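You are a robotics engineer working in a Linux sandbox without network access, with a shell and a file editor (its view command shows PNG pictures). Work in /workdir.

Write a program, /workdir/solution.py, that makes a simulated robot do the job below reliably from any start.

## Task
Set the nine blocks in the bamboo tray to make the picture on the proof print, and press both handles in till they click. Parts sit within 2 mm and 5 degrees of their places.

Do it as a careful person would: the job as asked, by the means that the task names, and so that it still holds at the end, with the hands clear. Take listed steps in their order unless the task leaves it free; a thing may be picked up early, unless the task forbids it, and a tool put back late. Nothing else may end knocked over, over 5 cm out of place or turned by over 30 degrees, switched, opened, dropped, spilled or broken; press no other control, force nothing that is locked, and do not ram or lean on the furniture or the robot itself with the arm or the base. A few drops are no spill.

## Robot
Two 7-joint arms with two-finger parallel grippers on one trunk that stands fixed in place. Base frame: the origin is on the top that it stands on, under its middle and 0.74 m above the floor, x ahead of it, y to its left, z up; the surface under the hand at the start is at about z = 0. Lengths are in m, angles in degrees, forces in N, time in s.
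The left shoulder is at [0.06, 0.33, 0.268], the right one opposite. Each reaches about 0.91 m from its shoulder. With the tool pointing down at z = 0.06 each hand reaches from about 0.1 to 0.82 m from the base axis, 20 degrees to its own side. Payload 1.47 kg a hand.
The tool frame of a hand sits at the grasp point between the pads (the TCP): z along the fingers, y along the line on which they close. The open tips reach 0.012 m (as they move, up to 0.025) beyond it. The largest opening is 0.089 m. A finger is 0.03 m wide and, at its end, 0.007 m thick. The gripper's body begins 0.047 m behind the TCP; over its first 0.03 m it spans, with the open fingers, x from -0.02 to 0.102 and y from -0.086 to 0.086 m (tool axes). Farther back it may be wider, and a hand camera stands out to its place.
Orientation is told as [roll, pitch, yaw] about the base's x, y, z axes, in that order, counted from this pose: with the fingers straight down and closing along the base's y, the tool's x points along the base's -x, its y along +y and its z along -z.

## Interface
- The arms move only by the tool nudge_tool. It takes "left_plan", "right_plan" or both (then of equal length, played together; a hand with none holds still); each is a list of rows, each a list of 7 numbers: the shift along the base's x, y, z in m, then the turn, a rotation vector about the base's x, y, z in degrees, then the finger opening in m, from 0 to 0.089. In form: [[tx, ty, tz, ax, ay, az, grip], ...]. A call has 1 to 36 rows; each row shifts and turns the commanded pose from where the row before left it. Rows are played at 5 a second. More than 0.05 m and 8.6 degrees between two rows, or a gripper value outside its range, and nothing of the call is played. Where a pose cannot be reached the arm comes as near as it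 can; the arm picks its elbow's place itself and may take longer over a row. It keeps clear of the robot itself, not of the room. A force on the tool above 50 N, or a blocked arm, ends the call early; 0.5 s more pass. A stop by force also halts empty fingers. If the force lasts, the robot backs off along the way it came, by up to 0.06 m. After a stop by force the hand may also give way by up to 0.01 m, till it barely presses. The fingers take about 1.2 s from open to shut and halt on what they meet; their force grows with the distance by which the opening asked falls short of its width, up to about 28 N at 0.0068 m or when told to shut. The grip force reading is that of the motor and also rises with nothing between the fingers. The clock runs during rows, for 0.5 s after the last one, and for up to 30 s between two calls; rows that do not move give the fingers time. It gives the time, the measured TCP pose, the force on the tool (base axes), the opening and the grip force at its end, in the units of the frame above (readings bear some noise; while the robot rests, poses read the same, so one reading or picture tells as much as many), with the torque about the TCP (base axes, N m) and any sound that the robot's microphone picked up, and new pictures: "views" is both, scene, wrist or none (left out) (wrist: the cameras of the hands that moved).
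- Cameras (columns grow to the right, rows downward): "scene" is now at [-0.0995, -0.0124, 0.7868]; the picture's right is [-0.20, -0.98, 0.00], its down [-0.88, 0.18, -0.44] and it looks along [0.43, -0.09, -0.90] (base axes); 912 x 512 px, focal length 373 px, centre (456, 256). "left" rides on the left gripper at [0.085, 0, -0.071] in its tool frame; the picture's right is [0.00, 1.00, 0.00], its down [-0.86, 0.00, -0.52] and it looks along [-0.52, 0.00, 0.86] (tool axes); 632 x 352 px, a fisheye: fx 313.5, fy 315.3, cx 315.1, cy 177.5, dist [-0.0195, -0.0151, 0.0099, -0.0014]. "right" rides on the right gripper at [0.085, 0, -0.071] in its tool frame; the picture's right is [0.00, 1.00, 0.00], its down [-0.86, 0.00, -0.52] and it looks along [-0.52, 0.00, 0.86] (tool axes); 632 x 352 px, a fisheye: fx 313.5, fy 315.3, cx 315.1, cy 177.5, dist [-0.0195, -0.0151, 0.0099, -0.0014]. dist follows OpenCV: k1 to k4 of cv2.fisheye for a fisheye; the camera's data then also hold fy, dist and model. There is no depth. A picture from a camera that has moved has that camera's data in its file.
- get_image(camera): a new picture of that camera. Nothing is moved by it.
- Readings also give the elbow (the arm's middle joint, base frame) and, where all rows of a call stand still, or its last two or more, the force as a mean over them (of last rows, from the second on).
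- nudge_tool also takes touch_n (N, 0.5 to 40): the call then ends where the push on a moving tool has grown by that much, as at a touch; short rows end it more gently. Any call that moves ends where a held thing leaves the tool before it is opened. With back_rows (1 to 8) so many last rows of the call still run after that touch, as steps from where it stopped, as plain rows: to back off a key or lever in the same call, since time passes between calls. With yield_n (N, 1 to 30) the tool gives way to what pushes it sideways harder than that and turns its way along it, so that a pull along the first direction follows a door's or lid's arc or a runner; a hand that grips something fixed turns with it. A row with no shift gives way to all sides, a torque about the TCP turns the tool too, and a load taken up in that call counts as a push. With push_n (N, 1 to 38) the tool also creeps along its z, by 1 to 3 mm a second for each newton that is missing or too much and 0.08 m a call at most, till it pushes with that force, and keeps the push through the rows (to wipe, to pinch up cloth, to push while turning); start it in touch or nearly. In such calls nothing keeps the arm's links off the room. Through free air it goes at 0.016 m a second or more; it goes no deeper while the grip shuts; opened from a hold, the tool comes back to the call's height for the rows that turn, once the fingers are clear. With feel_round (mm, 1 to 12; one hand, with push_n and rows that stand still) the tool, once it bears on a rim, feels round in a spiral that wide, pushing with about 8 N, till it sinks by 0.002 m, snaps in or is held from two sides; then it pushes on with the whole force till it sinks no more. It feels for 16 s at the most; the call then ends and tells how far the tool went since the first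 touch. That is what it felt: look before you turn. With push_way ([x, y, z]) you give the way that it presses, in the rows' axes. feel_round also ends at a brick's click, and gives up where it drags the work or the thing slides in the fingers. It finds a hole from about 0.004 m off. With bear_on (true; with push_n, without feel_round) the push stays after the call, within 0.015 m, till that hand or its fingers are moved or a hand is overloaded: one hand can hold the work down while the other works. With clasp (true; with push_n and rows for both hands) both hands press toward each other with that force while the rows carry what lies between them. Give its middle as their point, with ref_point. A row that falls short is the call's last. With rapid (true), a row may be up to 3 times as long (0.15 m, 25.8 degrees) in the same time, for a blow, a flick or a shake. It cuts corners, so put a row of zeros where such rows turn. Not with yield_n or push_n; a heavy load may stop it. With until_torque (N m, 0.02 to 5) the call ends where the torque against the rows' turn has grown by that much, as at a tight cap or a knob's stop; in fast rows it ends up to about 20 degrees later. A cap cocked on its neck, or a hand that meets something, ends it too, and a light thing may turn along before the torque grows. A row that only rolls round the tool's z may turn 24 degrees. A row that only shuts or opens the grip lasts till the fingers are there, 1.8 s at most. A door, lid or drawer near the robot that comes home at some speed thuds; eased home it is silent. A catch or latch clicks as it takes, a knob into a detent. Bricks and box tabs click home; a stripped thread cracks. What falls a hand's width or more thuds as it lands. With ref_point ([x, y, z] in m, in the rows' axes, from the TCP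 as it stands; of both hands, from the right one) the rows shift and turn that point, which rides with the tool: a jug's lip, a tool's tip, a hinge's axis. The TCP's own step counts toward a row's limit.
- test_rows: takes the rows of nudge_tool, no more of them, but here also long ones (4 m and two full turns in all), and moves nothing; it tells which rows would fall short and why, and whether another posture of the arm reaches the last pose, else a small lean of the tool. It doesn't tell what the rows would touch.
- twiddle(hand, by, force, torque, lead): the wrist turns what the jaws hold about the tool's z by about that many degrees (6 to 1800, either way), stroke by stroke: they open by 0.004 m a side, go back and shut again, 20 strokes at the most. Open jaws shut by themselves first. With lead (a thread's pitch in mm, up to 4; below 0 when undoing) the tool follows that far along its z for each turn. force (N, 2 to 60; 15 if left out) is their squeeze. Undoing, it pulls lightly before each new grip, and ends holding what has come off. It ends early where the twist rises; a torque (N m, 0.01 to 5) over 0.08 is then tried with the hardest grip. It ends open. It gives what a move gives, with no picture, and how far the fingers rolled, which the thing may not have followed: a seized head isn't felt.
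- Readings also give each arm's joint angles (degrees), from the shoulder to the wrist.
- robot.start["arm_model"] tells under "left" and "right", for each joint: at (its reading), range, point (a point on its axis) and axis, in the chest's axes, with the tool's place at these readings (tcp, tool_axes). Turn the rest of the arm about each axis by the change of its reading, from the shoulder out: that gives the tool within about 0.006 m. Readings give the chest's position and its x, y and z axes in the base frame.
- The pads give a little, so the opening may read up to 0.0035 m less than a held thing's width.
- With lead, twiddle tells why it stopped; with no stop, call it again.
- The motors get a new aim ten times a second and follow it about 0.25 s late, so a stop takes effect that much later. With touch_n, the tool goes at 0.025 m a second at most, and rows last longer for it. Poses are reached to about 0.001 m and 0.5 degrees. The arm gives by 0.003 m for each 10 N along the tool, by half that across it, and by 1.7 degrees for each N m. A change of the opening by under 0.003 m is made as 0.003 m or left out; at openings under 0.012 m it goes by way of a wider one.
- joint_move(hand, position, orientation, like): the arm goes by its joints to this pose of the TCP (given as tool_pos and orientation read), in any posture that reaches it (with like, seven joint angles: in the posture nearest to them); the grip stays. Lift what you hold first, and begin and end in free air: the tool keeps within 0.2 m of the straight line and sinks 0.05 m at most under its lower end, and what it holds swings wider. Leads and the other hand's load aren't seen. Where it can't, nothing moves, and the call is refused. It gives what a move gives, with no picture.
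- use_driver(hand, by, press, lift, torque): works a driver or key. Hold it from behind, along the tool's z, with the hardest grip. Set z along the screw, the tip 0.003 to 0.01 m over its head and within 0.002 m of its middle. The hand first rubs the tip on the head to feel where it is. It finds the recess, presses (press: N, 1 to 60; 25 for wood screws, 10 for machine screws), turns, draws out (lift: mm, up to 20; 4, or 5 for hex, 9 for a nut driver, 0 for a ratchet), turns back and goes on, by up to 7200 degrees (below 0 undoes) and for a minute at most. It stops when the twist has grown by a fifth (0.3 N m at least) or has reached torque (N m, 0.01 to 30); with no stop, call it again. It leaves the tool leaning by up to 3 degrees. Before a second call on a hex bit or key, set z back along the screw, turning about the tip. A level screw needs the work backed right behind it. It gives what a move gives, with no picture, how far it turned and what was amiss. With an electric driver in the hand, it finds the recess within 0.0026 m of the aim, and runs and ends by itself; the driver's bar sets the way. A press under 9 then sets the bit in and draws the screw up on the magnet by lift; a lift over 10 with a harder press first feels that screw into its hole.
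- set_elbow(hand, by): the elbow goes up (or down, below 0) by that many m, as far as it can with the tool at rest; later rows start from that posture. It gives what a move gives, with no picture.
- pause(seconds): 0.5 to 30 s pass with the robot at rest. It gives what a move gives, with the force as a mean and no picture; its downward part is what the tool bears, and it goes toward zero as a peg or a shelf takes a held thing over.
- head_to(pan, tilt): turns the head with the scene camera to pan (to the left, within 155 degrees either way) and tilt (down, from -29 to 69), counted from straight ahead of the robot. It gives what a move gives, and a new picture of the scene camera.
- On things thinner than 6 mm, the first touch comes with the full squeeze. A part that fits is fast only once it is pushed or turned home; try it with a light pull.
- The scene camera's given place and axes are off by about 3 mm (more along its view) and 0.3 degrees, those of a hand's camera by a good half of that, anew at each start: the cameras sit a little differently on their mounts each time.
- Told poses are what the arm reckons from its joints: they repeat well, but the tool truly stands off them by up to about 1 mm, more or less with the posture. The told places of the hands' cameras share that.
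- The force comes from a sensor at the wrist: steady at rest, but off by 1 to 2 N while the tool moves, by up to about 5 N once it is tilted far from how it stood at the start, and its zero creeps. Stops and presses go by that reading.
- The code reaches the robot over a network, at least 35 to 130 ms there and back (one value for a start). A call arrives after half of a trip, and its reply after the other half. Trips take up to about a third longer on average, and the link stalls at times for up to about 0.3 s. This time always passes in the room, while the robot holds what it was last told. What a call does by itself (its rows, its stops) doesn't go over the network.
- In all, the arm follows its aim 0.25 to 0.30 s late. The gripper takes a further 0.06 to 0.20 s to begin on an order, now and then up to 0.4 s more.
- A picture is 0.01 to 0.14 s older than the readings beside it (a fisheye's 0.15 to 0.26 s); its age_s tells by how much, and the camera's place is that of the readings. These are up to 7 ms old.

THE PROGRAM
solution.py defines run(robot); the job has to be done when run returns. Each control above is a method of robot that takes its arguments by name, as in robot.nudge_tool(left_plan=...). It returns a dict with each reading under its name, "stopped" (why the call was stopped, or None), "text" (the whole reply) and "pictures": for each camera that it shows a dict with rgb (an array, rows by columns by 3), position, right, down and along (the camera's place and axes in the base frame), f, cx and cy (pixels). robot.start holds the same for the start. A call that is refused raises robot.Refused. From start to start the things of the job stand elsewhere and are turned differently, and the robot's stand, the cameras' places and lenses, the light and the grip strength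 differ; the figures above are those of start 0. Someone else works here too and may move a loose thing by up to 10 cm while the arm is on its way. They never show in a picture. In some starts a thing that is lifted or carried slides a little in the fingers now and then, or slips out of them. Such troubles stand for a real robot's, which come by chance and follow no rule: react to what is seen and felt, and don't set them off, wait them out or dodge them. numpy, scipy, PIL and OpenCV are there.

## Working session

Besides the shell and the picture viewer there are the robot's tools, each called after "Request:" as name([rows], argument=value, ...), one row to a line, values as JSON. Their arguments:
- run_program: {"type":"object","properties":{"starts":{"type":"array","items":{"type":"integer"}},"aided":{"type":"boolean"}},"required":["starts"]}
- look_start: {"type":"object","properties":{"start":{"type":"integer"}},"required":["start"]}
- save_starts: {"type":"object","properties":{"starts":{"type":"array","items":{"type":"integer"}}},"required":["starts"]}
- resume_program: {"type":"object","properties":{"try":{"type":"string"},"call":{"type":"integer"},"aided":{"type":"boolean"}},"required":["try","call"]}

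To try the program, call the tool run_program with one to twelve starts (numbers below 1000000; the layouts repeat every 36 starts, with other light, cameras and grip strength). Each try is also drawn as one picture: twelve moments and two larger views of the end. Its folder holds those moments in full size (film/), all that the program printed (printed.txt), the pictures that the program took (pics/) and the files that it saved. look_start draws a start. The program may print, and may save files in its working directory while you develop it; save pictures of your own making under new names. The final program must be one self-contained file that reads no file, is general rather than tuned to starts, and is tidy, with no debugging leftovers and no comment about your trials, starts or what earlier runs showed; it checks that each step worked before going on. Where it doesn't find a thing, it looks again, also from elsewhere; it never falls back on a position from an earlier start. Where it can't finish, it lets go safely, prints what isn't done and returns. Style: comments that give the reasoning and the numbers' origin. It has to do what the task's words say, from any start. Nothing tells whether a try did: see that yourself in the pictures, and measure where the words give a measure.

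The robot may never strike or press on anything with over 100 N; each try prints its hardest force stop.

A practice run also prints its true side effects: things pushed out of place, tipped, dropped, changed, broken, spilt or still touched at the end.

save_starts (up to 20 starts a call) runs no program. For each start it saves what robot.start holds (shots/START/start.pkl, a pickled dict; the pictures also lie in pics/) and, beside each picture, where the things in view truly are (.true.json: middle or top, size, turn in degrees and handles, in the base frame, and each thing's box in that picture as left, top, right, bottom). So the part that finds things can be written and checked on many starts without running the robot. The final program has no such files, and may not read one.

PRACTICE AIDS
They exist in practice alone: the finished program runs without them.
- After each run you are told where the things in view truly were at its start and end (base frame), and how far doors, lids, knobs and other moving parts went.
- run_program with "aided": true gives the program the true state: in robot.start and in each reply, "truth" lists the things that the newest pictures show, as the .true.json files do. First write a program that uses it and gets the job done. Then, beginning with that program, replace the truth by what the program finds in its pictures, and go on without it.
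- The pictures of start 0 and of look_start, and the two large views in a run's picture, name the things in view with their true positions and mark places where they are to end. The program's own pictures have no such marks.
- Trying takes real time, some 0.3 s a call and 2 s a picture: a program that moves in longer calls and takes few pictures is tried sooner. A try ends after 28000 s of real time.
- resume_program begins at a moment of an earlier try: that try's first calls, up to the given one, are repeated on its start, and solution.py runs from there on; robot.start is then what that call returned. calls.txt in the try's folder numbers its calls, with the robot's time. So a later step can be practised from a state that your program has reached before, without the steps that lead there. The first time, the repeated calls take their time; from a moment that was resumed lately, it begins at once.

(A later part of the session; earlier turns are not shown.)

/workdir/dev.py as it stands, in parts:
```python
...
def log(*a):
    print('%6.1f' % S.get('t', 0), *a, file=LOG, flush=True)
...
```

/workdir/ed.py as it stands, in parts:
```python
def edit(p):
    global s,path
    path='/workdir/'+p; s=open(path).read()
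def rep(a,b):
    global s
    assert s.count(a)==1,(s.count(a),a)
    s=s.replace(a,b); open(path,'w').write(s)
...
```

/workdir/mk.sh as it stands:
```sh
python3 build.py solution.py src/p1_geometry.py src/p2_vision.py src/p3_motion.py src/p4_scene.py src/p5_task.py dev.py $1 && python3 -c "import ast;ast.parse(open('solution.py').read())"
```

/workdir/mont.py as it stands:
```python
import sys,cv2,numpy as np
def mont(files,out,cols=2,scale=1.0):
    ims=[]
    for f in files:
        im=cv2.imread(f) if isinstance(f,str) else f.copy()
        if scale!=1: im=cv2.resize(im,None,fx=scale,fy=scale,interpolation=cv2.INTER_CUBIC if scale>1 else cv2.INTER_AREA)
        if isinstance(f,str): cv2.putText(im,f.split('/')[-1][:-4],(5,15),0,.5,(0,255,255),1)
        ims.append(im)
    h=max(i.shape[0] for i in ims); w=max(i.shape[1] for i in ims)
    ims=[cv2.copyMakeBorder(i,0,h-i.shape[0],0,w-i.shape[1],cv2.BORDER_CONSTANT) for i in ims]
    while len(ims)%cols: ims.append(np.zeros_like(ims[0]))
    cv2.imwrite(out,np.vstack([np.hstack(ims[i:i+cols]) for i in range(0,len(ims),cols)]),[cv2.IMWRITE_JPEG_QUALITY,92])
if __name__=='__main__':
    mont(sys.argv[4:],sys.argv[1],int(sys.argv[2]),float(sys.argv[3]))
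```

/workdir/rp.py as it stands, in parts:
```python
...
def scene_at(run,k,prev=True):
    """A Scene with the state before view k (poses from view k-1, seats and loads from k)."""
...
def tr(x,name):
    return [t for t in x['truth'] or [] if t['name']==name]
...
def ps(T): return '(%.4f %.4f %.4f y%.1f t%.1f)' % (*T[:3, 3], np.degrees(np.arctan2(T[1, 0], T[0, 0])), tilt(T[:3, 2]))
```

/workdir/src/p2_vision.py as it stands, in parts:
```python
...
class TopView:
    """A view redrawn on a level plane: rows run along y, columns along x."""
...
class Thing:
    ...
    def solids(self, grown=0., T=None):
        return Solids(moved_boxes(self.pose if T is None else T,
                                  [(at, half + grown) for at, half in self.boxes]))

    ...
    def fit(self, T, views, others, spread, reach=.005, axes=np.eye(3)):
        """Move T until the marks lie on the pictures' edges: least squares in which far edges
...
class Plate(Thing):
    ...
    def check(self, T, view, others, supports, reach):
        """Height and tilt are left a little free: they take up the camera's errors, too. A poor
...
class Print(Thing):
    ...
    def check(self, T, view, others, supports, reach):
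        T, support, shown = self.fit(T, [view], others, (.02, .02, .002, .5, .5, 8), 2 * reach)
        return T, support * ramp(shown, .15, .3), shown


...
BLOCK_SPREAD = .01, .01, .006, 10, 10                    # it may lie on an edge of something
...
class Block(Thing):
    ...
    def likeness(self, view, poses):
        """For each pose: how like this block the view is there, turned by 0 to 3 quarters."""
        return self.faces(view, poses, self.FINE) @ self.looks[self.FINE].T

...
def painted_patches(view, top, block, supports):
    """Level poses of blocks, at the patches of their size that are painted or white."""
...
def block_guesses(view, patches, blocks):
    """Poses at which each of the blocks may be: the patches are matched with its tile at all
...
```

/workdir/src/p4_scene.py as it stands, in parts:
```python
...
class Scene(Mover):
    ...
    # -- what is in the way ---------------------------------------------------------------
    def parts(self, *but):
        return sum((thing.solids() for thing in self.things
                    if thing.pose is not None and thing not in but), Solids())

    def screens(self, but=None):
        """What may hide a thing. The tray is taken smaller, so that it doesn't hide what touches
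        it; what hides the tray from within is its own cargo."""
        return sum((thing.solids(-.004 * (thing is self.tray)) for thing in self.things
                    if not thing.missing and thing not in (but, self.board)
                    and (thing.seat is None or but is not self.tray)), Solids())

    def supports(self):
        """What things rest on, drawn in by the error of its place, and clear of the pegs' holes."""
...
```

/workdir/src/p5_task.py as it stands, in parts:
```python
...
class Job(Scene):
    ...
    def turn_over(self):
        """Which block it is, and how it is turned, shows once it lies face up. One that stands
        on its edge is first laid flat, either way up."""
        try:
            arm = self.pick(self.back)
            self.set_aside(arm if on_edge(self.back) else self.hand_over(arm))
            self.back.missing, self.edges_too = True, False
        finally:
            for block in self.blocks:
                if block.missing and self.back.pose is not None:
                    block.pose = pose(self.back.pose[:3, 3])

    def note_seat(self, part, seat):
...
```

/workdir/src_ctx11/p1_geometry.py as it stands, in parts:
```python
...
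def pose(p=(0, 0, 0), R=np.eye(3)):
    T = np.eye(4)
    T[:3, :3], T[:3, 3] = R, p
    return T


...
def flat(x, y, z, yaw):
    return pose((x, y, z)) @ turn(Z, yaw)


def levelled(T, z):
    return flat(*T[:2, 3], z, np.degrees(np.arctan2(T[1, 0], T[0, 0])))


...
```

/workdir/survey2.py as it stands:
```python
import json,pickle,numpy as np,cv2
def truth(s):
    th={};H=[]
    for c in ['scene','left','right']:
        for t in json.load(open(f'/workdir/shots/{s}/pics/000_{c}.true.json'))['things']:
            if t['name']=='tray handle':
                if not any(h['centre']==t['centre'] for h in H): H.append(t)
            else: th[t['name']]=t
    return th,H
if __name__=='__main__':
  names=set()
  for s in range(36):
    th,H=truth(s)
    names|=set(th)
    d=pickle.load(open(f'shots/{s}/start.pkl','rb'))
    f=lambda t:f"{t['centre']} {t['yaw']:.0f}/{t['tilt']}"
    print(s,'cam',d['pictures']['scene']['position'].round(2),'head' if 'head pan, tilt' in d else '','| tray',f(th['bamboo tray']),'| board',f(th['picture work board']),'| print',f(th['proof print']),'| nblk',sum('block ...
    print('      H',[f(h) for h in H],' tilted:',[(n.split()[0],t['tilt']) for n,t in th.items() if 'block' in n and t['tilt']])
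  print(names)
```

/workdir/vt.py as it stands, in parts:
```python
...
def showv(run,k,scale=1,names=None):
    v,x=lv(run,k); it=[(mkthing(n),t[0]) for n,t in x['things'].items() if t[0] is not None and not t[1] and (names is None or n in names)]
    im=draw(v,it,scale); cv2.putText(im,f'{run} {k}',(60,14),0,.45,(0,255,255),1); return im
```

```bash
cd /workdir && grep -v 'touch z\|OFF\|in hand' runs/045_start151/log.txt | grep -v 'view.*s$' | cut -c1-210 | sed -n 8,120p
```

```text
 410.9 == PICK back
 424.7 view 20 call 69 right eye [ 0.266 -0.11   0.174] 2.0s LOST back
 424.7   TROUBLE the block that does not lie face up is nowhere to be seen
 444.1 view 24 call 81 right eye [ 0.281 -0.151  0.294] 3.2s found back(0.2664 -0.0272 0.0301 y-0.3 t2.2)err 0.4 -0.2 1.1 yaw 89.7 tilt 0
 444.1 == PICK back
 457.9 view 25 call 87 right eye [ 0.184 -0.037  0.175] 1.9s LOST back
 457.9   TROUBLE the block that does not lie face up is nowhere to be seen
 647.6 view 50 call 182 right eye [0.513 0.213 0.293] 5.6s found back(0.4909 0.0640 0.0223 y-87.5 t55.9)err -1.1 -1.0 0.3 yaw 0.5 tilt 124
 647.6 == PICK back
 663.7   close_on right back (0.4906 0.0634 0.0236 y-88.7 t61.5) err -1.4 -1.6 1.6 yaw -0.7 tilt 124 cost 0 yaw 180 lean 42 at [0.    0.024 0.023] open 0.060
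 672.0   SET ASIDE back
 691.1 view 53 call 206 right eye [ 0.425 -0.247  0.296] 1.6s found back(0.3187 -0.2258 0.0175 y-120.0 t1.0)err -1.3 -0.8 0.5 yaw 0.0 tilt 180
 691.1 == PICK back
 691.1   TROUBLE the block that does not lie face up is nowhere to be seen
 697.6 view 54 call 210 right eye [ 0.274 -0.125  0.295] 1.6s found back(0.3181 -0.2254 0.0208 y-119.0 t7.1)err -1.9 -0.4 3.8 yaw 1.0 tilt 180
 697.6 == PICK back
 703.7   DRAG back (0.3189 -0.2254 0.0179 y-120.2 t1.5) err -1.1 -0.4 0.9 yaw -0.2 tilt 180
 726.2   dragged to (0.3507 -0.1935 0.0179 y-120.2 t1.5)
 726.2   TROUBLE the block that does not lie face up is nowhere to be seen
 729.6 view 56 call 224 right eye [ 0.39  -0.091  0.295] 2.0s found back(0.3230 -0.2215 0.0176 y59.8 t1.2)err -1.0 -0.5 0.6 yaw -0.2 tilt 180
 729.6 == PICK back
 742.8   close_on right back (0.3243 -0.2207 0.0169 y59.9 t0.3) err 0.3 0.3 -0.1 yaw -0.1 tilt 180 cost 0 yaw 90 lean 0 at [0.    0.    0.022] open 0.060
 751.3   HANDOVER from right
 780.0   close_on left back (0.3801 0.1035 0.2033 y-91.6 t90.0) err 0.1 0.5 -0.7 yaw 89.4 tilt 90 cost 0 yaw 0 lean 180 at [ 0.     0.    -0.022] open 0.062
 798.3   handed; width 0.0461 F [-0.9 -1.8 -0.3]
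 798.3   SET ASIDE back
 824.5 view 60 call 278 right eye [ 0.254 -0.119  0.295] 2.4s found yellow(0.2640 -0.2205 0.0188 y-90.5 t3.7)err -5.0 5.5 1.8 yaw 29.5 tilt 0
 829.7 view 61 call 281 right eye [ 0.259 -0.118  0.295] 2.0s MOVED 7 yellow(0.2688 -0.2252 0.0196 y89.7 t5.6)err -0.2 0.8 2.6 yaw 29.7 tilt 0
 834.5 view 62 call 284 right eye [ 0.263 -0.119  0.296] 2.1s MOVED 7 yellow(0.2643 -0.2201 0.0198 y-90.4 t5.1)err -4.7 5.9 2.8 yaw 29.6 tilt 0
 936.5 view 78 call 340 right eye [ 0.272 -0.119  0.295] 4.5s MOVED 7 yellow(0.2641 -0.2207 0.0185 y-91.5 t3.0)err -4.9 5.3 1.5 yaw 28.5 tilt 0
 945.5 view 79 call 343 right eye [ 0.325 -0.225  0.296] 2.8s MOVED 8 yellow(0.2693 -0.2264 0.0199 y89.9 t5.5)err 0.3 -0.4 2.9 yaw 29.9 tilt 0
1019.2 view 88 call 376 left eye [0.191 0.165 0.293] 3.6s found purple(0.2602 -0.0182 0.0392 y-20.1 t18.0)err -5.8 8.8 10.2 yaw 69.9 tilt 0
1052.3 == PICK blue
1065.0 view 94 call 399 right eye [ 0.33  -0.495  0.126] 0.8s MOVED 70 blue(0.3583 -0.4751 0.0069 y175.6 t1.7)err -0.7 -0.1 0.9 yaw -0.4 tilt 0
1080.3   close_on right blue (0.3581 -0.4755 0.0062 y176.1 t0.4) err -0.9 -0.5 0.2 yaw 0.1 tilt 0 cost 40 yaw 180 lean 0 at [-0.    -0.008  0.022] open 0.060
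1119.6   SEAT blue err -0.3 -0.7 0.1 yaw -0.1 tilt 0
1122.8 == PICK yellow
1145.8 view 103 call 454 right eye [ 0.283 -0.107  0.292] 1.8s found yellow(0.2686 -0.2238 0.0192 y89.7 t4.8)err -0.4 2.2 2.2 yaw 29.7 tilt 0 LOST purple
1154.3 view 104 call 459 right eye [ 0.189 -0.24   0.179] 2.0s found purple(0.2576 -0.0411 0.0386 y-37.7 t17.4)err -8.4 -14.1 9.6 yaw 52.3 tilt 0
1163.8   close_on right yellow (0.2639 -0.2261 0.0187 y-2.3 t3.9) err -5.1 -0.1 1.7 yaw -62.3 tilt 0 cost 0 yaw 90 lean 0 at [0.    0.    0.022] open 0.060
1173.4   TROUBLE the fingers missed the block in row 1, column 3
1175.3 == PICK purple
1183.0 view 107 call 476 right eye [0.305 0.072 0.155] 1.2s LOST purple
1208.7 view 112 call 491 right eye [ 0.19  -0.197  0.293] 1.1s MOVED 11 yellow(0.2666 -0.2371 0.0181 y73.9 t2.0)err -0.4 -0.1 1.1 yaw -0.1 tilt 0
1238.0   TROUBLE no clear way for the right arm
1238.0   TROUBLE no clear way for the right arm
1377.9   TROUBLE no clear way for the right arm
1377.9   TROUBLE no clear way for the right arm
1450.1   TROUBLE the block in row 3, column 2 is nowhere to be seen
1458.6 view 140 call 607 left eye [0.252 0.068 0.295] 1.5s found back(0.2659 -0.0258 0.0305 y-0.9 t2.5)err -0.1 1.2 1.5 yaw 89.1 tilt 0
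1458.6 == PICK back
1458.6   TROUBLE the block that does not lie face up is nowhere to be seen
1641.6 view 166 call 701 right eye [ 0.428 -0.257  0.296] 3.7s found purple(0.2752 -0.0359 0.0379 y157.3 t14.0)err 9.2 -8.9 8.9 yaw 67.3 tilt 0
1641.6   TROUBLE no clear way for the right arm
1677.4   TROUBLE no clear way for the left arm
1725.9 == PICK green
1736.1   close_on right green (0.3254 0.0337 0.0296 y-90.8 t0.2) err -0.6 -0.3 0.6 yaw 0.2 tilt 0 cost 0 yaw -0 lean 0 at [0.    0.    0.022] open 0.060
1768.6   SEAT green err -1.0 0.1 0.3 yaw -0.2 tilt 0
1773.1 == PICK orange
1794.5   close_on left orange (0.2161 0.2317 0.0171 y75.8 t0.6) err 0.1 -0.3 0.1 yaw -0.2 tilt 0 cost 0 yaw 180 lean 0 at [0.    0.    0.022] open 0.060
1814.0 view 180 call 793 left eye [ 0.241 -0.084  0.181] 2.9s LOST purple
1836.2   SEAT orange err -0.4 1.0 -0.4 yaw -0.1 tilt 0
1909.9 view 191 call 845 right eye [ 0.43  -0.263  0.295] 1.9s found purple(0.2730 -0.0346 0.0355 y160.7 t11.7)err 7.0 -7.6 6.5 yaw 70.7 tilt 0
1909.9 == PICK white
1934.8   close_on left white (0.2543 0.3212 0.0185 y-48.0 t3.4) err -0.7 0.2 1.5 yaw 0.0 tilt 0 cost 0 yaw 180 lean 0 at [0.    0.    0.022] open 0.060
1972.3   SEAT white err -0.2 0.9 -0.9 yaw -0.1 tilt 0
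1976.2 == PICK yellow
2003.8   close_on right yellow (0.2669 -0.2377 0.0176 y74.2 t0.9) err -0.1 -0.7 0.6 yaw 0.2 tilt 0 cost 0 yaw -90 lean 0 at [0.    0.    0.022] open 0.060
2018.6 view 199 call 908 right eye [ 0.389 -0.17   0.18 ] 2.2s LOST purple
2038.8   SEAT yellow err 0.1 0.1 0.3 yaw -0.1 tilt 0
2046.7 view 202 call 928 right eye [ 0.249 -0.146  0.293] 2.8s found back(0.2669 -0.0272 0.0303 y-0.4 t1.9)err 0.9 -0.2 1.3 yaw 89.6 tilt 0
2046.7 == PICK back
2046.7   TROUBLE the block that does not lie face up is nowhere to be seen
2066.2 view 205 call 937 right eye [ 0.314 -0.16   0.295] 2.9s found back(0.2675 -0.0266 0.0302 y88.9 t0.8)err 1.5 0.4 1.2 yaw -1.1 tilt 0
2066.2 == PICK pink
2083.3   close_on left pink (0.3337 0.1989 0.0173 y144.2 t0.6) err -0.3 0.9 0.3 yaw 0.2 tilt 0 cost 0 yaw -90 lean 0 at [0.    0.    0.022] open 0.060
2108.2 view 209 call 963 left eye [ 0.261 -0.172  0.12 ] 2.3s LOST back
2128.4   SEAT pink err -1.0 0.4 -0.0 yaw -0.1 tilt 0
2133.7 == PICK red
2142.1   close_on left red (0.3534 0.3135 0.0176 y144.8 t1.8) err 0.4 0.5 0.6 yaw -0.2 tilt 0 cost 0 yaw 180 lean 0 at [0.    0.    0.022] open 0.060
2166.7 view 215 call 1003 left eye [ 0.241 -0.022  0.122] 2.1s LOST tray
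2166.7   TROUBLE the tray is not where it was
2166.7   SET ASIDE red
2186.5 view 216 call 1011 left eye [ 0.433 -0.007  0.294] 2.8s found tray(0.3257 -0.0264 0.0267 y-90.1 t0.2)err -0.3 0.6 -0.3 yaw -0.1 tilt 0
2186.5 == PICK red
2199.8   close_on left red (0.3717 0.1925 0.0178 y-0.9 t1.4) err -0.3 1.5 0.8 yaw -0.9 tilt 0 cost 0 yaw -0 lean 0 at [0.    0.    0.022] open 0.060
2269.1   SEAT red err -0.3 -0.1 0.1 yaw -1.1 tilt 0
2273.7   TROUBLE it is taking too long
2277.4 END views 226 real 2436 {'block that does not lie face u': 6, 'fingers missed block': 1, 'no clear way for right arm': 5, 'block is nowhere to be seen': 1, 'no clear way for left arm': 1, 'tray is not wh
```

```bash
cd /workdir && head -8 runs/045_start151/log.txt | cut -c1-250; sed -n 1,80p vt.py
```

```text
   0.0 view 0 call 0 left eye [0.44  0.187 0.294] 3.7s found print(0.5633 0.0160 0.1261 y-87.5 t59.8) found tray(0.3251 -0.0258 0.0276 y-90.0 t0.2)
   0.0 view 1 call 0 right eye [ 0.275 -0.444  0.467] 3.8s found board(0.3196 -0.3134 0.0210 y-90.1 t0.0) found handle 1(0.4022 -0.2979 0.0178 y2.3 t89.9)
 316.1 view 2 call 7 right eye [ 0.271 -0.001  0.295] 0.3s
 319.9 view 3 call 10 right eye [ 0.339 -0.216  0.323] 2.1s found blue(0.3293 -0.4122 0.0064 y177.0 t0.7)err -1.7 -0.2 0.4 yaw 0.0 tilt 0
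 325.1 view 4 call 13 right eye [ 0.487 -0.331  0.321] 2.2s found handle 2(0.1454 -0.1617 0.0068 y3.7 t90.0)err -1.6 0.3 -0.2 yaw -0.3 tilt 90
 330.8 view 5 call 16 right eye [ 0.152 -0.076  0.324] 1.2s found green(0.3247 0.0327 0.0309 y-90.9 t0.8)err -1.3 -1.3 1.9 yaw 0.1 tilt 0
 335.7 view 6 call 19 right eye [0.262 0.055 0.321] 2.6s
 343.2 view 7 call 23 left eye [0.293 0.343 0.321] 2.5s found white(0.2546 0.3210 0.0180 y-48.2 t9.6)err -0.4 0.0 1.0 yaw -0.2 tilt 0 found red(0.3516 0.3135 0.0189 y145.0 t4.9)err -1.4 0.5 1.9 yaw 0.0 tilt 0 found orange(0.2158 0.2329 0.0180 y75.8 t
import pickle,time,glob,numpy as np,cv2,sys
np.set_printoptions(precision=3,suppress=True,linewidth=200)
for p in('p1_geometry','p2_vision','p3_motion'): exec(compile(open(f'/workdir/src/{p}.py').read(),p,'exec'))
from survey2 import truth
from mont import mont
_spread=Arm.spread_postures; Arm.spread_postures=lambda s,*a:np.zeros((0,7))
def arms(s):
    d=pickle.load(open(f'shots/{s%36}/start.pkl','rb')); return d,{k:Arm(k,d) for k in('left','right')}
def mkview(pic,last,A,side,gains=(1,1,1),err=(0,0,0)):
    for a in A.values(): a.read(last)
    o=A['left' if side=='right' else 'right']; a=A[side]
    own=Solids(moved_boxes(a.tool,[(T,h+.002) for T,h in finger_boxes(a.width)]),moved_balls(a.tool,finger_balls(a.width)[finger_balls(a.width)[:,3]>0]))
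    return View(pic,gains,err,own+o.solids()+MAST+Solids(balls=np.vstack([x.column_balls() for x in A.values()]+[a.arm_balls(a.q)[0][0][:13]])))
def draw(view,items,scale=2,others=Solids()):
    im=cv2.resize(np.uint8(np.clip(view.rgb[...,::-1],0,255)),None,fx=scale,fy=scale,interpolation=cv2.INTER_CUBIC)
    for th,T in items:
        ch,_=th.visible(T,view,others); P,_,_=th.sightlines(T,view,ch)
        for u in (view.project(P)+.5)*scale-.5: cv2.circle(im,(int(u[0]*16),int(u[1]*16)),12,(0,255,0),-1,cv2.LINE_AA,4)
    return im
def best(th,guesses,view,others=Solids(),sup=None,reach=.005):
    r=[th.check(T,view,others,sup,reach) for T in guesses]
    return max(r,key=lambda x:x[1]) if r else (None,0,0)
def true_print(th):
    p=th['proof print']; return flat(*p['centre'][:2],0,p['yaw'])@pose((.003,-.0965+.0695,.124))@turn(X,60)
def dd(A,B): return np.round(difference(A,B)*[1e3,1e3,1e3,57.3,57.3,57.3],1)
def tiles_from(view,T,n=48):
    return [Block(r,c,view.sample(apply(T,face_points(n,TILE/2)+[(c-1)*TILE,(1-r)*TILE,0]))) for r in range(3) for c in range(3)]
COL='blue white yellow green red orange teal purple pink'.split()
def loadrun(run):
    s=int(run.split('start')[1]); d,A=arms(s); V=[]
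    for f in sorted(glob.glob(run+'/v*.pkl')):
        x=pickle.load(open(f,'rb')); V.append((f.split('/')[-1][:-4],mkview(x['pic'],x['last'],A,x['side'],white_balance(d['pictures'][x['side']]['rgb']))))
    return s,V

def true_sup(th):
    t=th['picture work board']; B=flat(*t['centre'][:2],HOLDER_TOP,t['yaw'])@pose((.29,0,0)); t=th['bamboo tray']; G=flat(*t['centre'][:2],TRAY_TOP,t['yaw'])
    return Solids([(pose((0,0,-.5)),np.array([2,2,.5])),(B@pose((-.29,0,BOARD[2]-HOLDER_TOP)),BOARD-[.003,.003,0]),(B@pose((0,0,-.005)),HOLDER-[.003,.026,0]),(G@pose((0,0,-.012)),TRAY-[.003,.003,0])])
def load1(s,n):
    d,A=arms(s); x=pickle.load(open(f'runs/009_start{s}/{n}.pkl','rb')); return mkview(x['pic'],x['last'],A,x['side'],white_balance(d['pictures'][x['side']]['rgb']))
def lv(run,k):
    x=pickle.load(open(f'runs/{run}/v{k:03d}.pkl','rb')); x['pic']['rgb']=cv2.imdecode(x['pic']['rgb'],1)
    return View(x['pic'],x['gains'],x['offset'],Solids(*x['blocked'])),x
def mkthing(n):
    return {'print':Print,'tray':make_tray,'board':make_board}[n]() if n in('print','tray','board') else Back() if n=='back' else Handle(1) if 'handle' in n else Block(*divmod(COL.index(n),3),np.ones((48,48,3)))
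def showv(run,k,scale=1,names=None):
    v,x=lv(run,k); it=[(mkthing(n),t[0]) for n,t in x['things'].items() if t[0] is not None and not t[1] and (names is None or n in names)]
    im=draw(v,it,scale); cv2.putText(im,f'{run} {k}',(60,14),0,.45,(0,255,255),1); return im
```

```bash
cd /workdir && export OMP_NUM_THREADS=1 && python3 -c "
from vt import *
ims=[showv('045_start151',k) for k in (2,60,61,112)]
cv2.imwrite('s.png',np.vstack([np.hstack(ims[:2]),np.hstack(ims[2:])]))"
```

```text
(no output)
```

View /workdir/s.png

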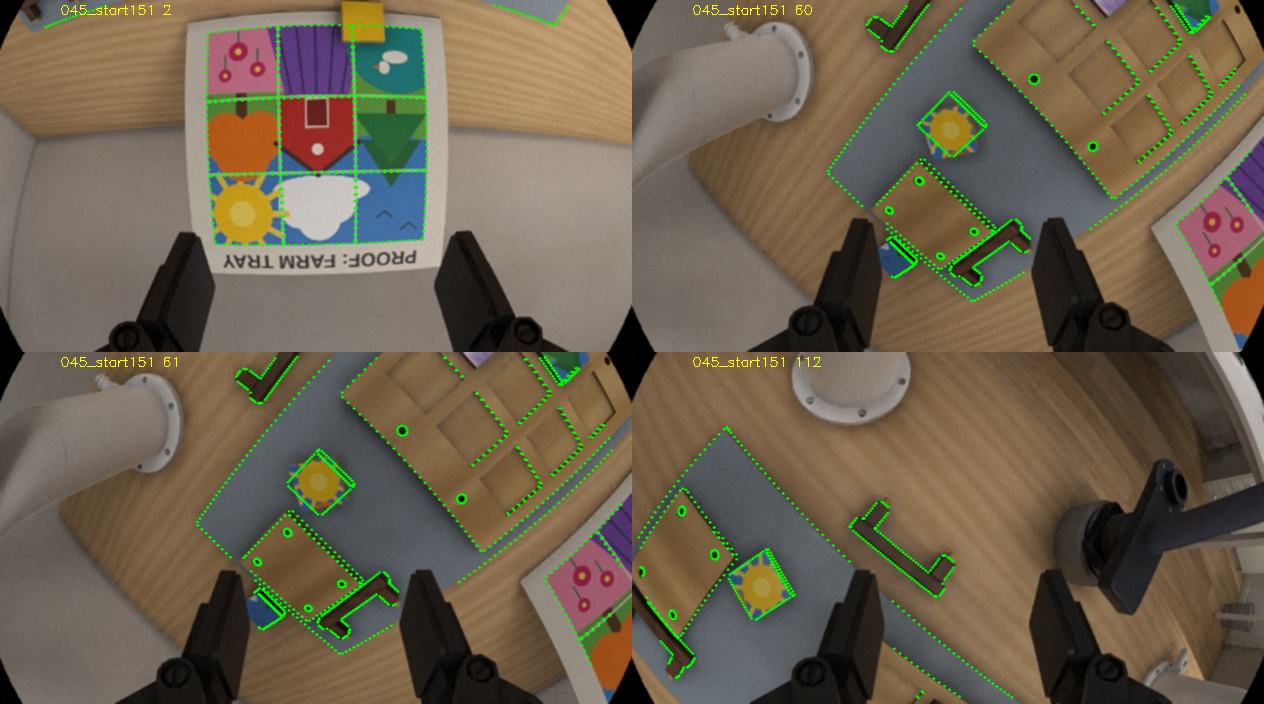

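```bash
cd /workdir && export OMP_NUM_THREADS=1 && python3 - <<'EOF'
import glob,re,collections
tot=collections.Counter(); bad=collections.Counter()
for f in sorted(glob.glob('runs/0[2-4]*/log.txt')):
    if int(f[5:8])<24 or int(f[5:8])>44: continue
    for l in open(f):
        for m in re.finditer(r'(found |close_on \w+ )(blue|white|yellow|green|red|orange|teal|purple|pink) ?\([^)]*\) ?err (\S+) (\S+) (\S+) yaw (\S+) tilt (\S+)',l):
            k=(m[1][:5],m[2]); tot[k]+=1
            if abs(float(m[6]))>8 and float(m[7])<30: bad[k]+=1; print(f[5:-8],l[:22],m[0][:110])
print(tot,bad)
EOF
cat > t_y.py <<'EOF'
from rp import *
for k in (60,61,62,78,103,104):
    s,v,x,N=scene_at('045_start151',k,False); b=N['yellow']; t=tr(x,'yellow picture block')[0]
    top=TopView(v,.022,s.print.solids()); P=painted_patches(v,top,s.back,s.supports())
    G=block_guesses(v,P,[b])[b]
    print(k,'true',t['centre'],t['yaw'],[ '%.0f'%np.degrees(np.arctan2(T[1,0],T[0,0])) for T in G])
    for T in G+[flat(*t['centre'],t['yaw'])]:
        U,q,sh=s.check(b,T,v,.005); sup=b.fit(U,[v],s.screens(b),(*BLOCK_SPREAD,10),.003)[1]
        print('   ',ps(U),'q %.2f sup %.2f like %.2f'%(q,sup,b.likeness(v,U[None])[0][0]))
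EOF
python3 t_y.py
```

```text
028_start50   62.1 view 7 call 26  found yellow(0.3884 0.2367 0.0175 y160.0 t1.4)err 2.4 -6.3 0.5 yaw 88.0 tilt 0
029_start58   58.5 view 7 call 26  found yellow(0.4478 0.0873 0.0140 y108.9 t16.3)err -0.2 -5.7 0.0 yaw -89.1 tilt 16
029_start59   77.9 view 8 call 35  found yellow(0.5644 0.2140 0.0090 y-62.8 t6.9)err -4.6 -1.0 3.0 yaw 87.2 tilt 0
043_start151  365.3 view 9 call 31  found purple(0.2600 -0.0222 0.0393 y-19.6 t17.8)err -6.0 4.8 10.3 yaw 70.4 tilt 0
044_start151  568.8 view 31 call 14 found purple(0.2594 -0.0074 0.0366 y-15.7 t15.9)err -6.6 19.6 7.6 yaw 74.3 tilt 0
Counter({('close', 'red'): 60, ('found', 'purple'): 56, ('found', 'blue'): 54, ('found', 'green'): 53, ('close', 'green'): 53, ('close', 'blue'): 50, ('found', 'white'): 48, ('found', 'orange'): 48, ('found', 'yellow'): 47, ('close', 'white'): 47, ('close', 'yellow'): 47, ('found', 'red'): 46, ('found', 'pink'): 46, ('close', 'pink'): 46, ('close', 'orange'): 46, ('found', 'teal'): 43, ('close', 'purple'): 43, ('close', 'teal'): 42}) Counter({('found', 'yellow'): 3, ('found', 'purple'): 2})
60 true [0.269, -0.226, 0.017] 60.0 ['60', '59', '61', '61', '59']
    (0.2677 -0.2263 0.0221 y58.2 t9.1) q 0.97 sup 0.77 like 0.97
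    (0.2676 -0.2253 0.0249 y57.9 t14.5) q 0.97 sup 0.73 like 0.96
    (0.2680 -0.2265 0.0203 y61.0 t8.4) q 0.98 sup 0.72 like 0.99
    (0.2677 -0.2265 0.0209 y57.1 t9.2) q 0.96 sup 0.77 like 0.97
    (0.2676 -0.2270 0.0175 y59.9 t1.3) q 0.99 sup 0.71 like 0.99
    (0.2677 -0.2263 0.0221 y58.2 t9.1) q 0.97 sup 0.77 like 0.97
61 true [0.269, -0.226, 0.017] 60.0 ['60', '59', '61', '61', '59']
    (0.2678 -0.2260 0.0221 y58.1 t9.2) q 0.97 sup 0.78 like 0.97
    (0.2677 -0.2254 0.0236 y58.0 t12.6) q 0.97 sup 0.87 like 0.96
    (0.2677 -0.2262 0.0213 y57.6 t9.9) q 0.96 sup 0.78 like 0.97
    (0.2680 -0.2262 0.0198 y61.0 t6.7) q 0.98 sup 0.74 like 0.99
    (0.2676 -0.2264 0.0205 y61.3 t6.2) q 0.91 sup 0.75 like 0.96
    (0.2678 -0.2260 0.0221 y58.1 t9.2) q 0.97 sup 0.78 like 0.97
62 true [0.269, -0.226, 0.017] 60.0 ['60', '59', '61', '61', '151']
    (0.2680 -0.2272 0.0181 y60.0 t2.6) q 0.99 sup 0.77 like 0.99
    (0.2680 -0.2264 0.0209 y60.2 t7.1) q 0.98 sup 0.77 like 0.99
    (0.2678 -0.2267 0.0210 y57.3 t9.7) q 0.96 sup 0.75 like 0.97
    (0.2682 -0.2265 0.0194 y61.2 t6.0) q 0.98 sup 0.77 like 0.99
    (0.2678 -0.2270 0.0175 y59.9 t1.7) q 0.99 sup 0.77 like 0.99
    (0.2680 -0.2272 0.0179 y60.1 t2.4) q 0.99 sup 0.77 like 0.99
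78 true [0.269, -0.226, 0.017] 60.0 ['60', '59', '61', '61', '59']
    (0.2678 -0.2265 0.0184 y60.3 t2.9) q 0.99 sup 0.77 like 0.99
    (0.2679 -0.2261 0.0201 y59.8 t5.3) q 0.99 sup 0.78 like 0.99
    (0.2677 -0.2261 0.0215 y56.8 t11.9) q 0.95 sup 0.78 like 0.96
    (0.2677 -0.2265 0.0179 y60.4 t1.8) q 0.99 sup 0.78 like 0.99
    (0.2676 -0.2265 0.0175 y59.9 t0.9) q 0.99 sup 0.78 like 0.99
    (0.2678 -0.2265 0.0184 y60.3 t2.9) q 0.99 sup 0.77 like 0.99
103 true [0.269, -0.226, 0.017] 60.0 ['60', '59', '61', '59', '61']
    (0.2676 -0.2248 0.0184 y60.7 t2.9) q 0.99 sup 0.83 like 0.99
    (0.2676 -0.2247 0.0190 y60.8 t3.8) q 0.99 sup 0.83 like 0.99
    (0.2673 -0.2252 0.0173 y59.5 t1.0) q 0.99 sup 0.83 like 0.99
    (0.2673 -0.2252 0.0172 y59.8 t0.3) q 0.99 sup 0.83 like 0.99
    (0.2676 -0.2248 0.0185 y61.1 t4.3) q 0.98 sup 0.83 like 0.99
    (0.2676 -0.2248 0.0185 y60.7 t2.9) q 0.99 sup 0.83 like 0.99
104 true [0.269, -0.226, 0.017] 60.0 ['60', '61', '59', '59', '61']
    (0.2725 -0.2259 0.0096 y60.5 t8.9) q 0.96 sup 0.70 like 0.98
    (0.2724 -0.2258 0.0098 y60.2 t10.4) q 0.96 sup 0.70 like 0.98
    (0.2716 -0.2256 0.0114 y59.6 t8.4) q 0.93 sup 0.69 like 0.96
    (0.2728 -0.2260 0.0089 y60.7 t10.0) q 0.94 sup 0.70 like 0.97
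    (0.2688 -0.2250 0.0146 y61.1 t12.0) q 0.84 sup 0.55 like 0.94
    (0.2725 -0.2259 0.0096 y60.4 t8.9) q 0.96 sup 0.70 like 0.98
```

```bash
cd /workdir && cat > e15.py <<'EOF'
import sys; sys.path.insert(0,'.')
from ed import *
edit('src/p5_task.py')
rep('''                    block.pose = pose(self.back.pose[:3, 3])
''', '''                    block.pose = levelled(self.back.pose, self.back.pose[2, 3])
''')
edit('src/p4_scene.py')
rep('''    def parts(self, *but):
''', '''    def parts(self, *but):
        """All things, where they were last seen. The face-down block is one of the missing ones."""
        but += tuple(block for block in self.blocks if block.missing and self.back in but)
''')
EOF
python3 e15.py; awk 'length>100' src/*.py; cat exp0.py exp_edge2.py > exp1.py; sh mk.sh exp1.py
```

```text
(no output)
```

Request:
run_program(starts=[3,10,17,25], aided=true)

```text
start 3: the program ran to its end; ended at 1031 s after 696 calls; force stops 0; side effects: none; picture: runs/046_start3/film.png
truly, at the start (base frame, m): bamboo tray middle [0.276, 0.011, 0.019], turned 19.0 degrees; blue picture block middle [0.052, -0.19, 0.006], turned 62.0 degrees; white picture block middle [0.287, 0.393, 0.006], turned 127.0 degrees; yellow picture block middle [0.426, 0.34, 0.017], turned 33.0 degrees; green picture block middle [0.493, -0.231, 0.006], turned 71.0 degrees; red picture block middle [0.501, 0.183, 0.006], turned 16.0 degrees; orange picture block middle [0.291, 0.301, 0.017], turned -122.0 degrees; teal picture block middle [0.242, -0.172, 0.017], turned 102.0 degrees; purple picture block middle [0.311, 0.224, 0.017], turned 32.0 degrees; pink picture block middle [0.126, 0.203, 0.006], turned 108.0 degrees; tray handle middle [0.257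, -0.377, 0.011], turned -75.0 degrees; tray handle middle [0.257, -0.241, 0.033], turned 104.0 degrees; picture work board middle [0.31, 0.0, 0.011], turned -90.0 degrees; proof print middle [0.621, -0.032, 0.133], turned -89.0 degrees; white printed t-shirt middle [0.236, 0.666, 0.024], its own corners (two of the hem, then the upper outer ends) [[0.229, 0.695, 0.001], [0.217, 0.673, 0.001], [0.259, 0.616, 0.001], [0.155, 0.682, 0.007]], the middle of its top edge [0.297, 0.666, 0.01], 23% lying open
truly, at the end (base frame, m): bamboo tray middle [0.276, 0.011, 0.019], turned 19.0 degrees; blue picture block middle [0.352, -0.025, 0.029], turned -161.0 degrees; white picture block middle [0.297, -0.046, 0.029], turned -161.0 degrees; yellow picture block middle [0.239, -0.066, 0.029], turned -161.0 degrees; green picture block middle [0.332, 0.031, 0.029], turned -161.0 degrees; red picture block middle [0.276, 0.01, 0.029], turned -161.0 degrees; orange picture block middle [0.22, -0.009, 0.029], turned -161.0 degrees; teal picture block middle [0.313, 0.087, 0.029], turned -161.0 degrees; purple picture block middle [0.257, 0.067, 0.029], turned -160.0 degrees; pink picture block middle [0.2, 0.047, 0.029], turned -161.0 degrees; tray handle middle [0.174, -0.025, 0.041], turned -160.0 degrees; tray handle middle [0.378, 0.047, 0.041], turned 19.0 degrees
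Done: the nine blocks make the picture, and both handles have clicked home.

start 10: the program crashed; ended at 1620 s after 1032 calls; force stops 0; side effects: none; picture: runs/046_start10/film.png
truly, at the start (base frame, m): bamboo tray middle [0.346, -0.037, 0.019], turned -90.0 degrees; blue picture block middle [0.447, -0.223, 0.017], turned 175.0 degrees; white picture block middle [0.339, 0.26, 0.017], turned 111.0 degrees; yellow picture block middle [0.416, 0.184, 0.017], turned 104.0 degrees; green picture block middle [0.259, -0.318, 0.017], turned -96.0 degrees; red picture block middle [0.446, 0.306, 0.017], turned 18.0 degrees; orange picture block middle [0.051, 0.162, 0.006], turned -77.0 degrees; teal picture block middle [0.194, -0.186, 0.012], turned 68.0 degrees; purple picture block middle [0.152, 0.211, 0.006], turned 142.0 degrees; pink picture block middle [0.341, 0.168, 0.017], turned -172.0 degrees; tray handle middle [0.204, -0.311, 0.013], turned -180.0 degrees; tray handle middle [0.308, -0.437, 0.007], turned -42.0 degrees; picture work board middle [0.341, -0.037, 0.011], turned -90.0 degrees; proof print middle [0.594, 0.022, 0.133], turned -95.0 degrees
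truly, at the end (base frame, m): bamboo tray middle [0.35, -0.042, 0.019], turned -89.0 degrees; blue picture block middle [0.41, 0.019, 0.029], turned -89.0 degrees; white picture block middle [0.41, -0.042, 0.029], turned -89.0 degrees; yellow picture block middle [0.41, -0.101, 0.029], turned -89.0 degrees; green picture block middle [0.35, 0.018, 0.029], turned -89.0 degrees; red picture block middle [0.35, -0.042, 0.029], turned -90.0 degrees; orange picture block middle [0.291, 0.183, 0.017], turned -60.0 degrees; teal picture block middle [0.29, 0.018, 0.029], turned -89.0 degrees; purple picture block middle [0.152, 0.211, 0.006], turned 142.0 degrees; pink picture block middle [0.291, -0.103, 0.029], turned -89.0 degrees; tray handle middle [0.204, -0.311, 0.012], turned -179.0 degrees; tray handle middle [0.308, -0.437, 0.007], turned -42.0 degrees; proof print middle [0.595, 0.022, 0.133], turned -95.0 degrees; picture work board middle [0.344, -0.038, 0.011], turned -89.0 degrees
run_module_as_main
  File "<frozen runpy>", line 88, in _run_code
  File "solution.py", line 2568, in run
    _run3(robot)
    ~~~~~^^^^^^^
  File "solution.py", line 2525, in run
    t0 = time.time(); _run(Spy(robot))
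                      ~~~~^^^^^^^^^^^^
  File "solution.py", line 2413, in run
    job.do()
    ~~~~~~^^
  File "solution.py", line 2400, in do
    self.set_all(self.blocks)
    ~~~~~~~~~~~~^^^^^^^^^^^^^
  File "solution.py", line 2354, in set_all
    sought |= {part for part in todo if part not in sought and not self.find(part)}
                                                                   ~~~~~~~~~^^^^^^
  File "solution.py", line 1739, in find
    self.search(thing)
    ~~~~~~~~~~~^^^^^^^
  File "solution.py", line 1735, in search
    self.look_over(*place, .3)
    ~~~~~~~~~~~~~~^^^^^^^^^^^^
  File "solution.py", line 1701, in look_over
    return self.look_at(lattice(*[(-.07, 0, .07)] * 2, [.02]) + (x, y, 0), distance)
           ~~~~~~~~~~~~^^^^^^^^^^^^^^^^^^^^^^^^^^^^^^^^^^^^^^^^^^^^^^^^^^^^^^^^^^^^^
  File "solution.py", line 1698, in look_at
    return arm and self.snap(arm)
                   ~~~~~~~~~^^^^^
  File "solution.py", line 1467, in snap
    return self.take_in(arm, self.robot.get_image(camera=arm.side)['pictures'][arm.side])
           ~~~~~~~~~~~~^^^^^^^^^^^^^^^^^^^^^^^^^^^^^^^^^^^^^^^^^^^^^^^^^^^^^^^^^^^^^^^^^^
  File "solution.py", line 2476, in take_in
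    v = _take(self, arm, picture); v.k = k
  File "solution.py", line 1473, in take_in
    self.study(view)
    ~~~~~~~~~~^^^^^^
  File "solution.py", line 1498, in study
    self.choose(self.back, view, self.back_guesses(view, patches) if wanted else [], .005)
    ~~~~~~~~~~~^^^^^^^^^^^^^^^^^^^^^^^^^^^^^^^^^^^^^^^^^^^^^^^^^^^^^^^^^^^^^^^^^^^^^^^^^^^
  File "solution.py", line 1549, in choose
    self.accept(thing, best_fit(fits)[0], view)
    ~~~~~~~~~~~^^^^^^^^^^^^^^^^^^^^^^^^^^^^^^^^
  File "solution.py", line 1562, in accept
    if blur < max(1.3 * thing.blur, .0009) or apart(T, thing.pose)[0] > 7 * blur:
                                              ~~~~~^^^^^^^^^^^^^^^
  File "solution.py", line 107, in apart
    d = difference(A, B)
  File "solution.py", line 102, in difference
    return np.r_[B[:3, 3] - A[:3, 3], Rotation.from_matrix(B[:3, :3] @ A[:3, :3].T).as_rotvec()]
                 ~^^^^^^^
TypeError: 'NoneType' object is not subscriptable

start 17: the program ran to its end; ended at 1340 s after 862 calls; force stops 0; side effects: none; picture: runs/046_start17/film.png
truly, at the start (base frame, m): bamboo tray middle [0.261, 0.021, 0.019], turned 89.0 degrees; blue picture block middle [0.203, -0.253, 0.017], turned -66.0 degrees; white picture block middle [0.202, 0.329, 0.017], turned -42.0 degrees; yellow picture block middle [0.529, 0.213, 0.006], turned 110.0 degrees; green picture block middle [0.173, -0.174, 0.014], turned 129.0 degrees; red picture block middle [0.452, 0.384, 0.006], turned -155.0 degrees; orange picture block middle [0.445, 0.145, 0.014], turned 10.0 degrees; teal picture block middle [0.446, -0.178, 0.014], turned -122.0 degrees; purple picture block middle [0.315, 0.302, 0.017], turned 77.0 degrees; pink picture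 block middle [0.053, 0.158, 0.006], turned -108.0 degrees; tray handle middle [0.317, -0.181, 0.018], turned -23.0 degrees; tray handle middle [0.239, -0.354, 0.016], turned -57.0 degrees; proof print middle [0.611, -0.007, 0.133], turned -91.0 degrees; picture work board middle [0.31, 0.0, 0.011], turned -90.0 degrees; white printed t-shirt middle [0.236, 0.665, 0.024], its own corners (two of the hem, then the upper outer ends) [[0.229, 0.695, 0.001], [0.217, 0.673, 0.001], [0.26, 0.616, 0.001], [0.156, 0.681, 0.007]], the middle of its top edge [0.297, 0.666, 0.01], 23% lying open
truly, at the end (base frame, m): bamboo tray middle [0.261, 0.021, 0.019], turned 89.0 degrees; blue picture block middle [0.322, 0.08, 0.029], turned -92.0 degrees; white picture block middle [0.321, 0.019, 0.029], turned -91.0 degrees; yellow picture block middle [0.32, -0.041, 0.029], turned -91.0 degrees; green picture block middle [0.263, 0.081, 0.029], turned -91.0 degrees; red picture block middle [0.261, 0.021, 0.029], turned -91.0 degrees; orange picture block middle [0.26, -0.04, 0.029], turned -91.0 degrees; teal picture block middle [0.202, 0.083, 0.029], turned -91.0 degrees; purple picture block middle [0.201, 0.023, 0.029], turned -91.0 degrees; pink picture block middle [0.199, -0.038, 0.029], turned -91.0 degrees; tray handle middle [0.259, -0.087, 0.041], turned -91.0 degrees; tray handle middle [0.263, 0.129, 0.041], turned 89.0 degrees
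Done: the nine blocks make the picture, and both handles have clicked home.

start 25: the program ran to its end; ended at 261 s after 136 calls; force stops 0; side effects: none; picture: runs/046_start25/film.png
truly, at the start (base frame, m): bamboo tray middle [0.284, -0.116, 0.018], turned -3.0 degrees; blue picture block middle [0.461, -0.248, 0.013], turned -6.0 degrees; white picture block middle [0.457, -0.027, 0.016], turned -109.0 degrees; yellow picture block middle [0.432, 0.106, 0.017], turned -33.0 degrees; green picture block middle [0.199, -0.267, 0.017], turned -139.0 degrees; red picture block middle [0.189, 0.158, 0.013], turned 59.0 degrees; orange picture block middle [0.211, 0.074, 0.017], turned 4.0 degrees; teal picture block middle [0.231, -0.409, 0.017], turned 113.0 degrees; purple picture block middle [0.207, 0.274, 0.006], turned 180.0 degrees; pink picture block middle [0.39, 0.229, 0.016], turned -53.0 degrees; tray handle middle [0.264, -0.283, 0.018], turned 175.0 degrees; tray handle middle [0.309, -0.515, 0.007], turned 90.0 degrees; picture work board middle [0.326, -0.123, 0.011], turned -92.0 degrees; proof print middle [0.604, -0.057, 0.133], turned -87.0 degrees
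truly, at the end (base frame, m): bamboo tray middle [0.284, -0.116, 0.018], turned -3.0 degrees; blue picture block middle [0.461, -0.248, 0.013], turned -6.0 degrees; white picture block middle [0.457, -0.027, 0.016], turned -109.0 degrees; yellow picture block middle [0.432, 0.106, 0.017], turned -33.0 degrees; green picture block middle [0.199, -0.267, 0.017], turned -139.0 degrees; red picture block middle [0.38, 0.036, 0.017], turned -60.0 degrees; orange picture block middle [0.211, 0.074, 0.017], turned 4.0 degrees; teal picture block middle [0.33, 0.096, 0.017], turned -61.0 degrees; purple picture block middle [0.207, 0.274, 0.006], turned 180.0 degrees; pink picture block middle [0.39, 0.229, 0.016], turned -53.0 degrees; tray handle middle [0.264, -0.283, 0.018], turned 175.0 degrees; tray handle middle [0.309, -0.515, 0.007], turned 90.0 degrees; white printed t-shirt middle [0.236, 0.566, 0.024], its own corners (two of the hem, then the upper outer ends) [[0.229, 0.595, 0.001], [0.217, 0.573, 0.001], [0.259, 0.516, 0.001], [0.155, 0.582, 0.007]], the middle of its top edge [0.297, 0.566, 0.01], 23% lying open
Not done: the proof print could not be read.
Not in place: the blocks; handle 1; handle 2
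```

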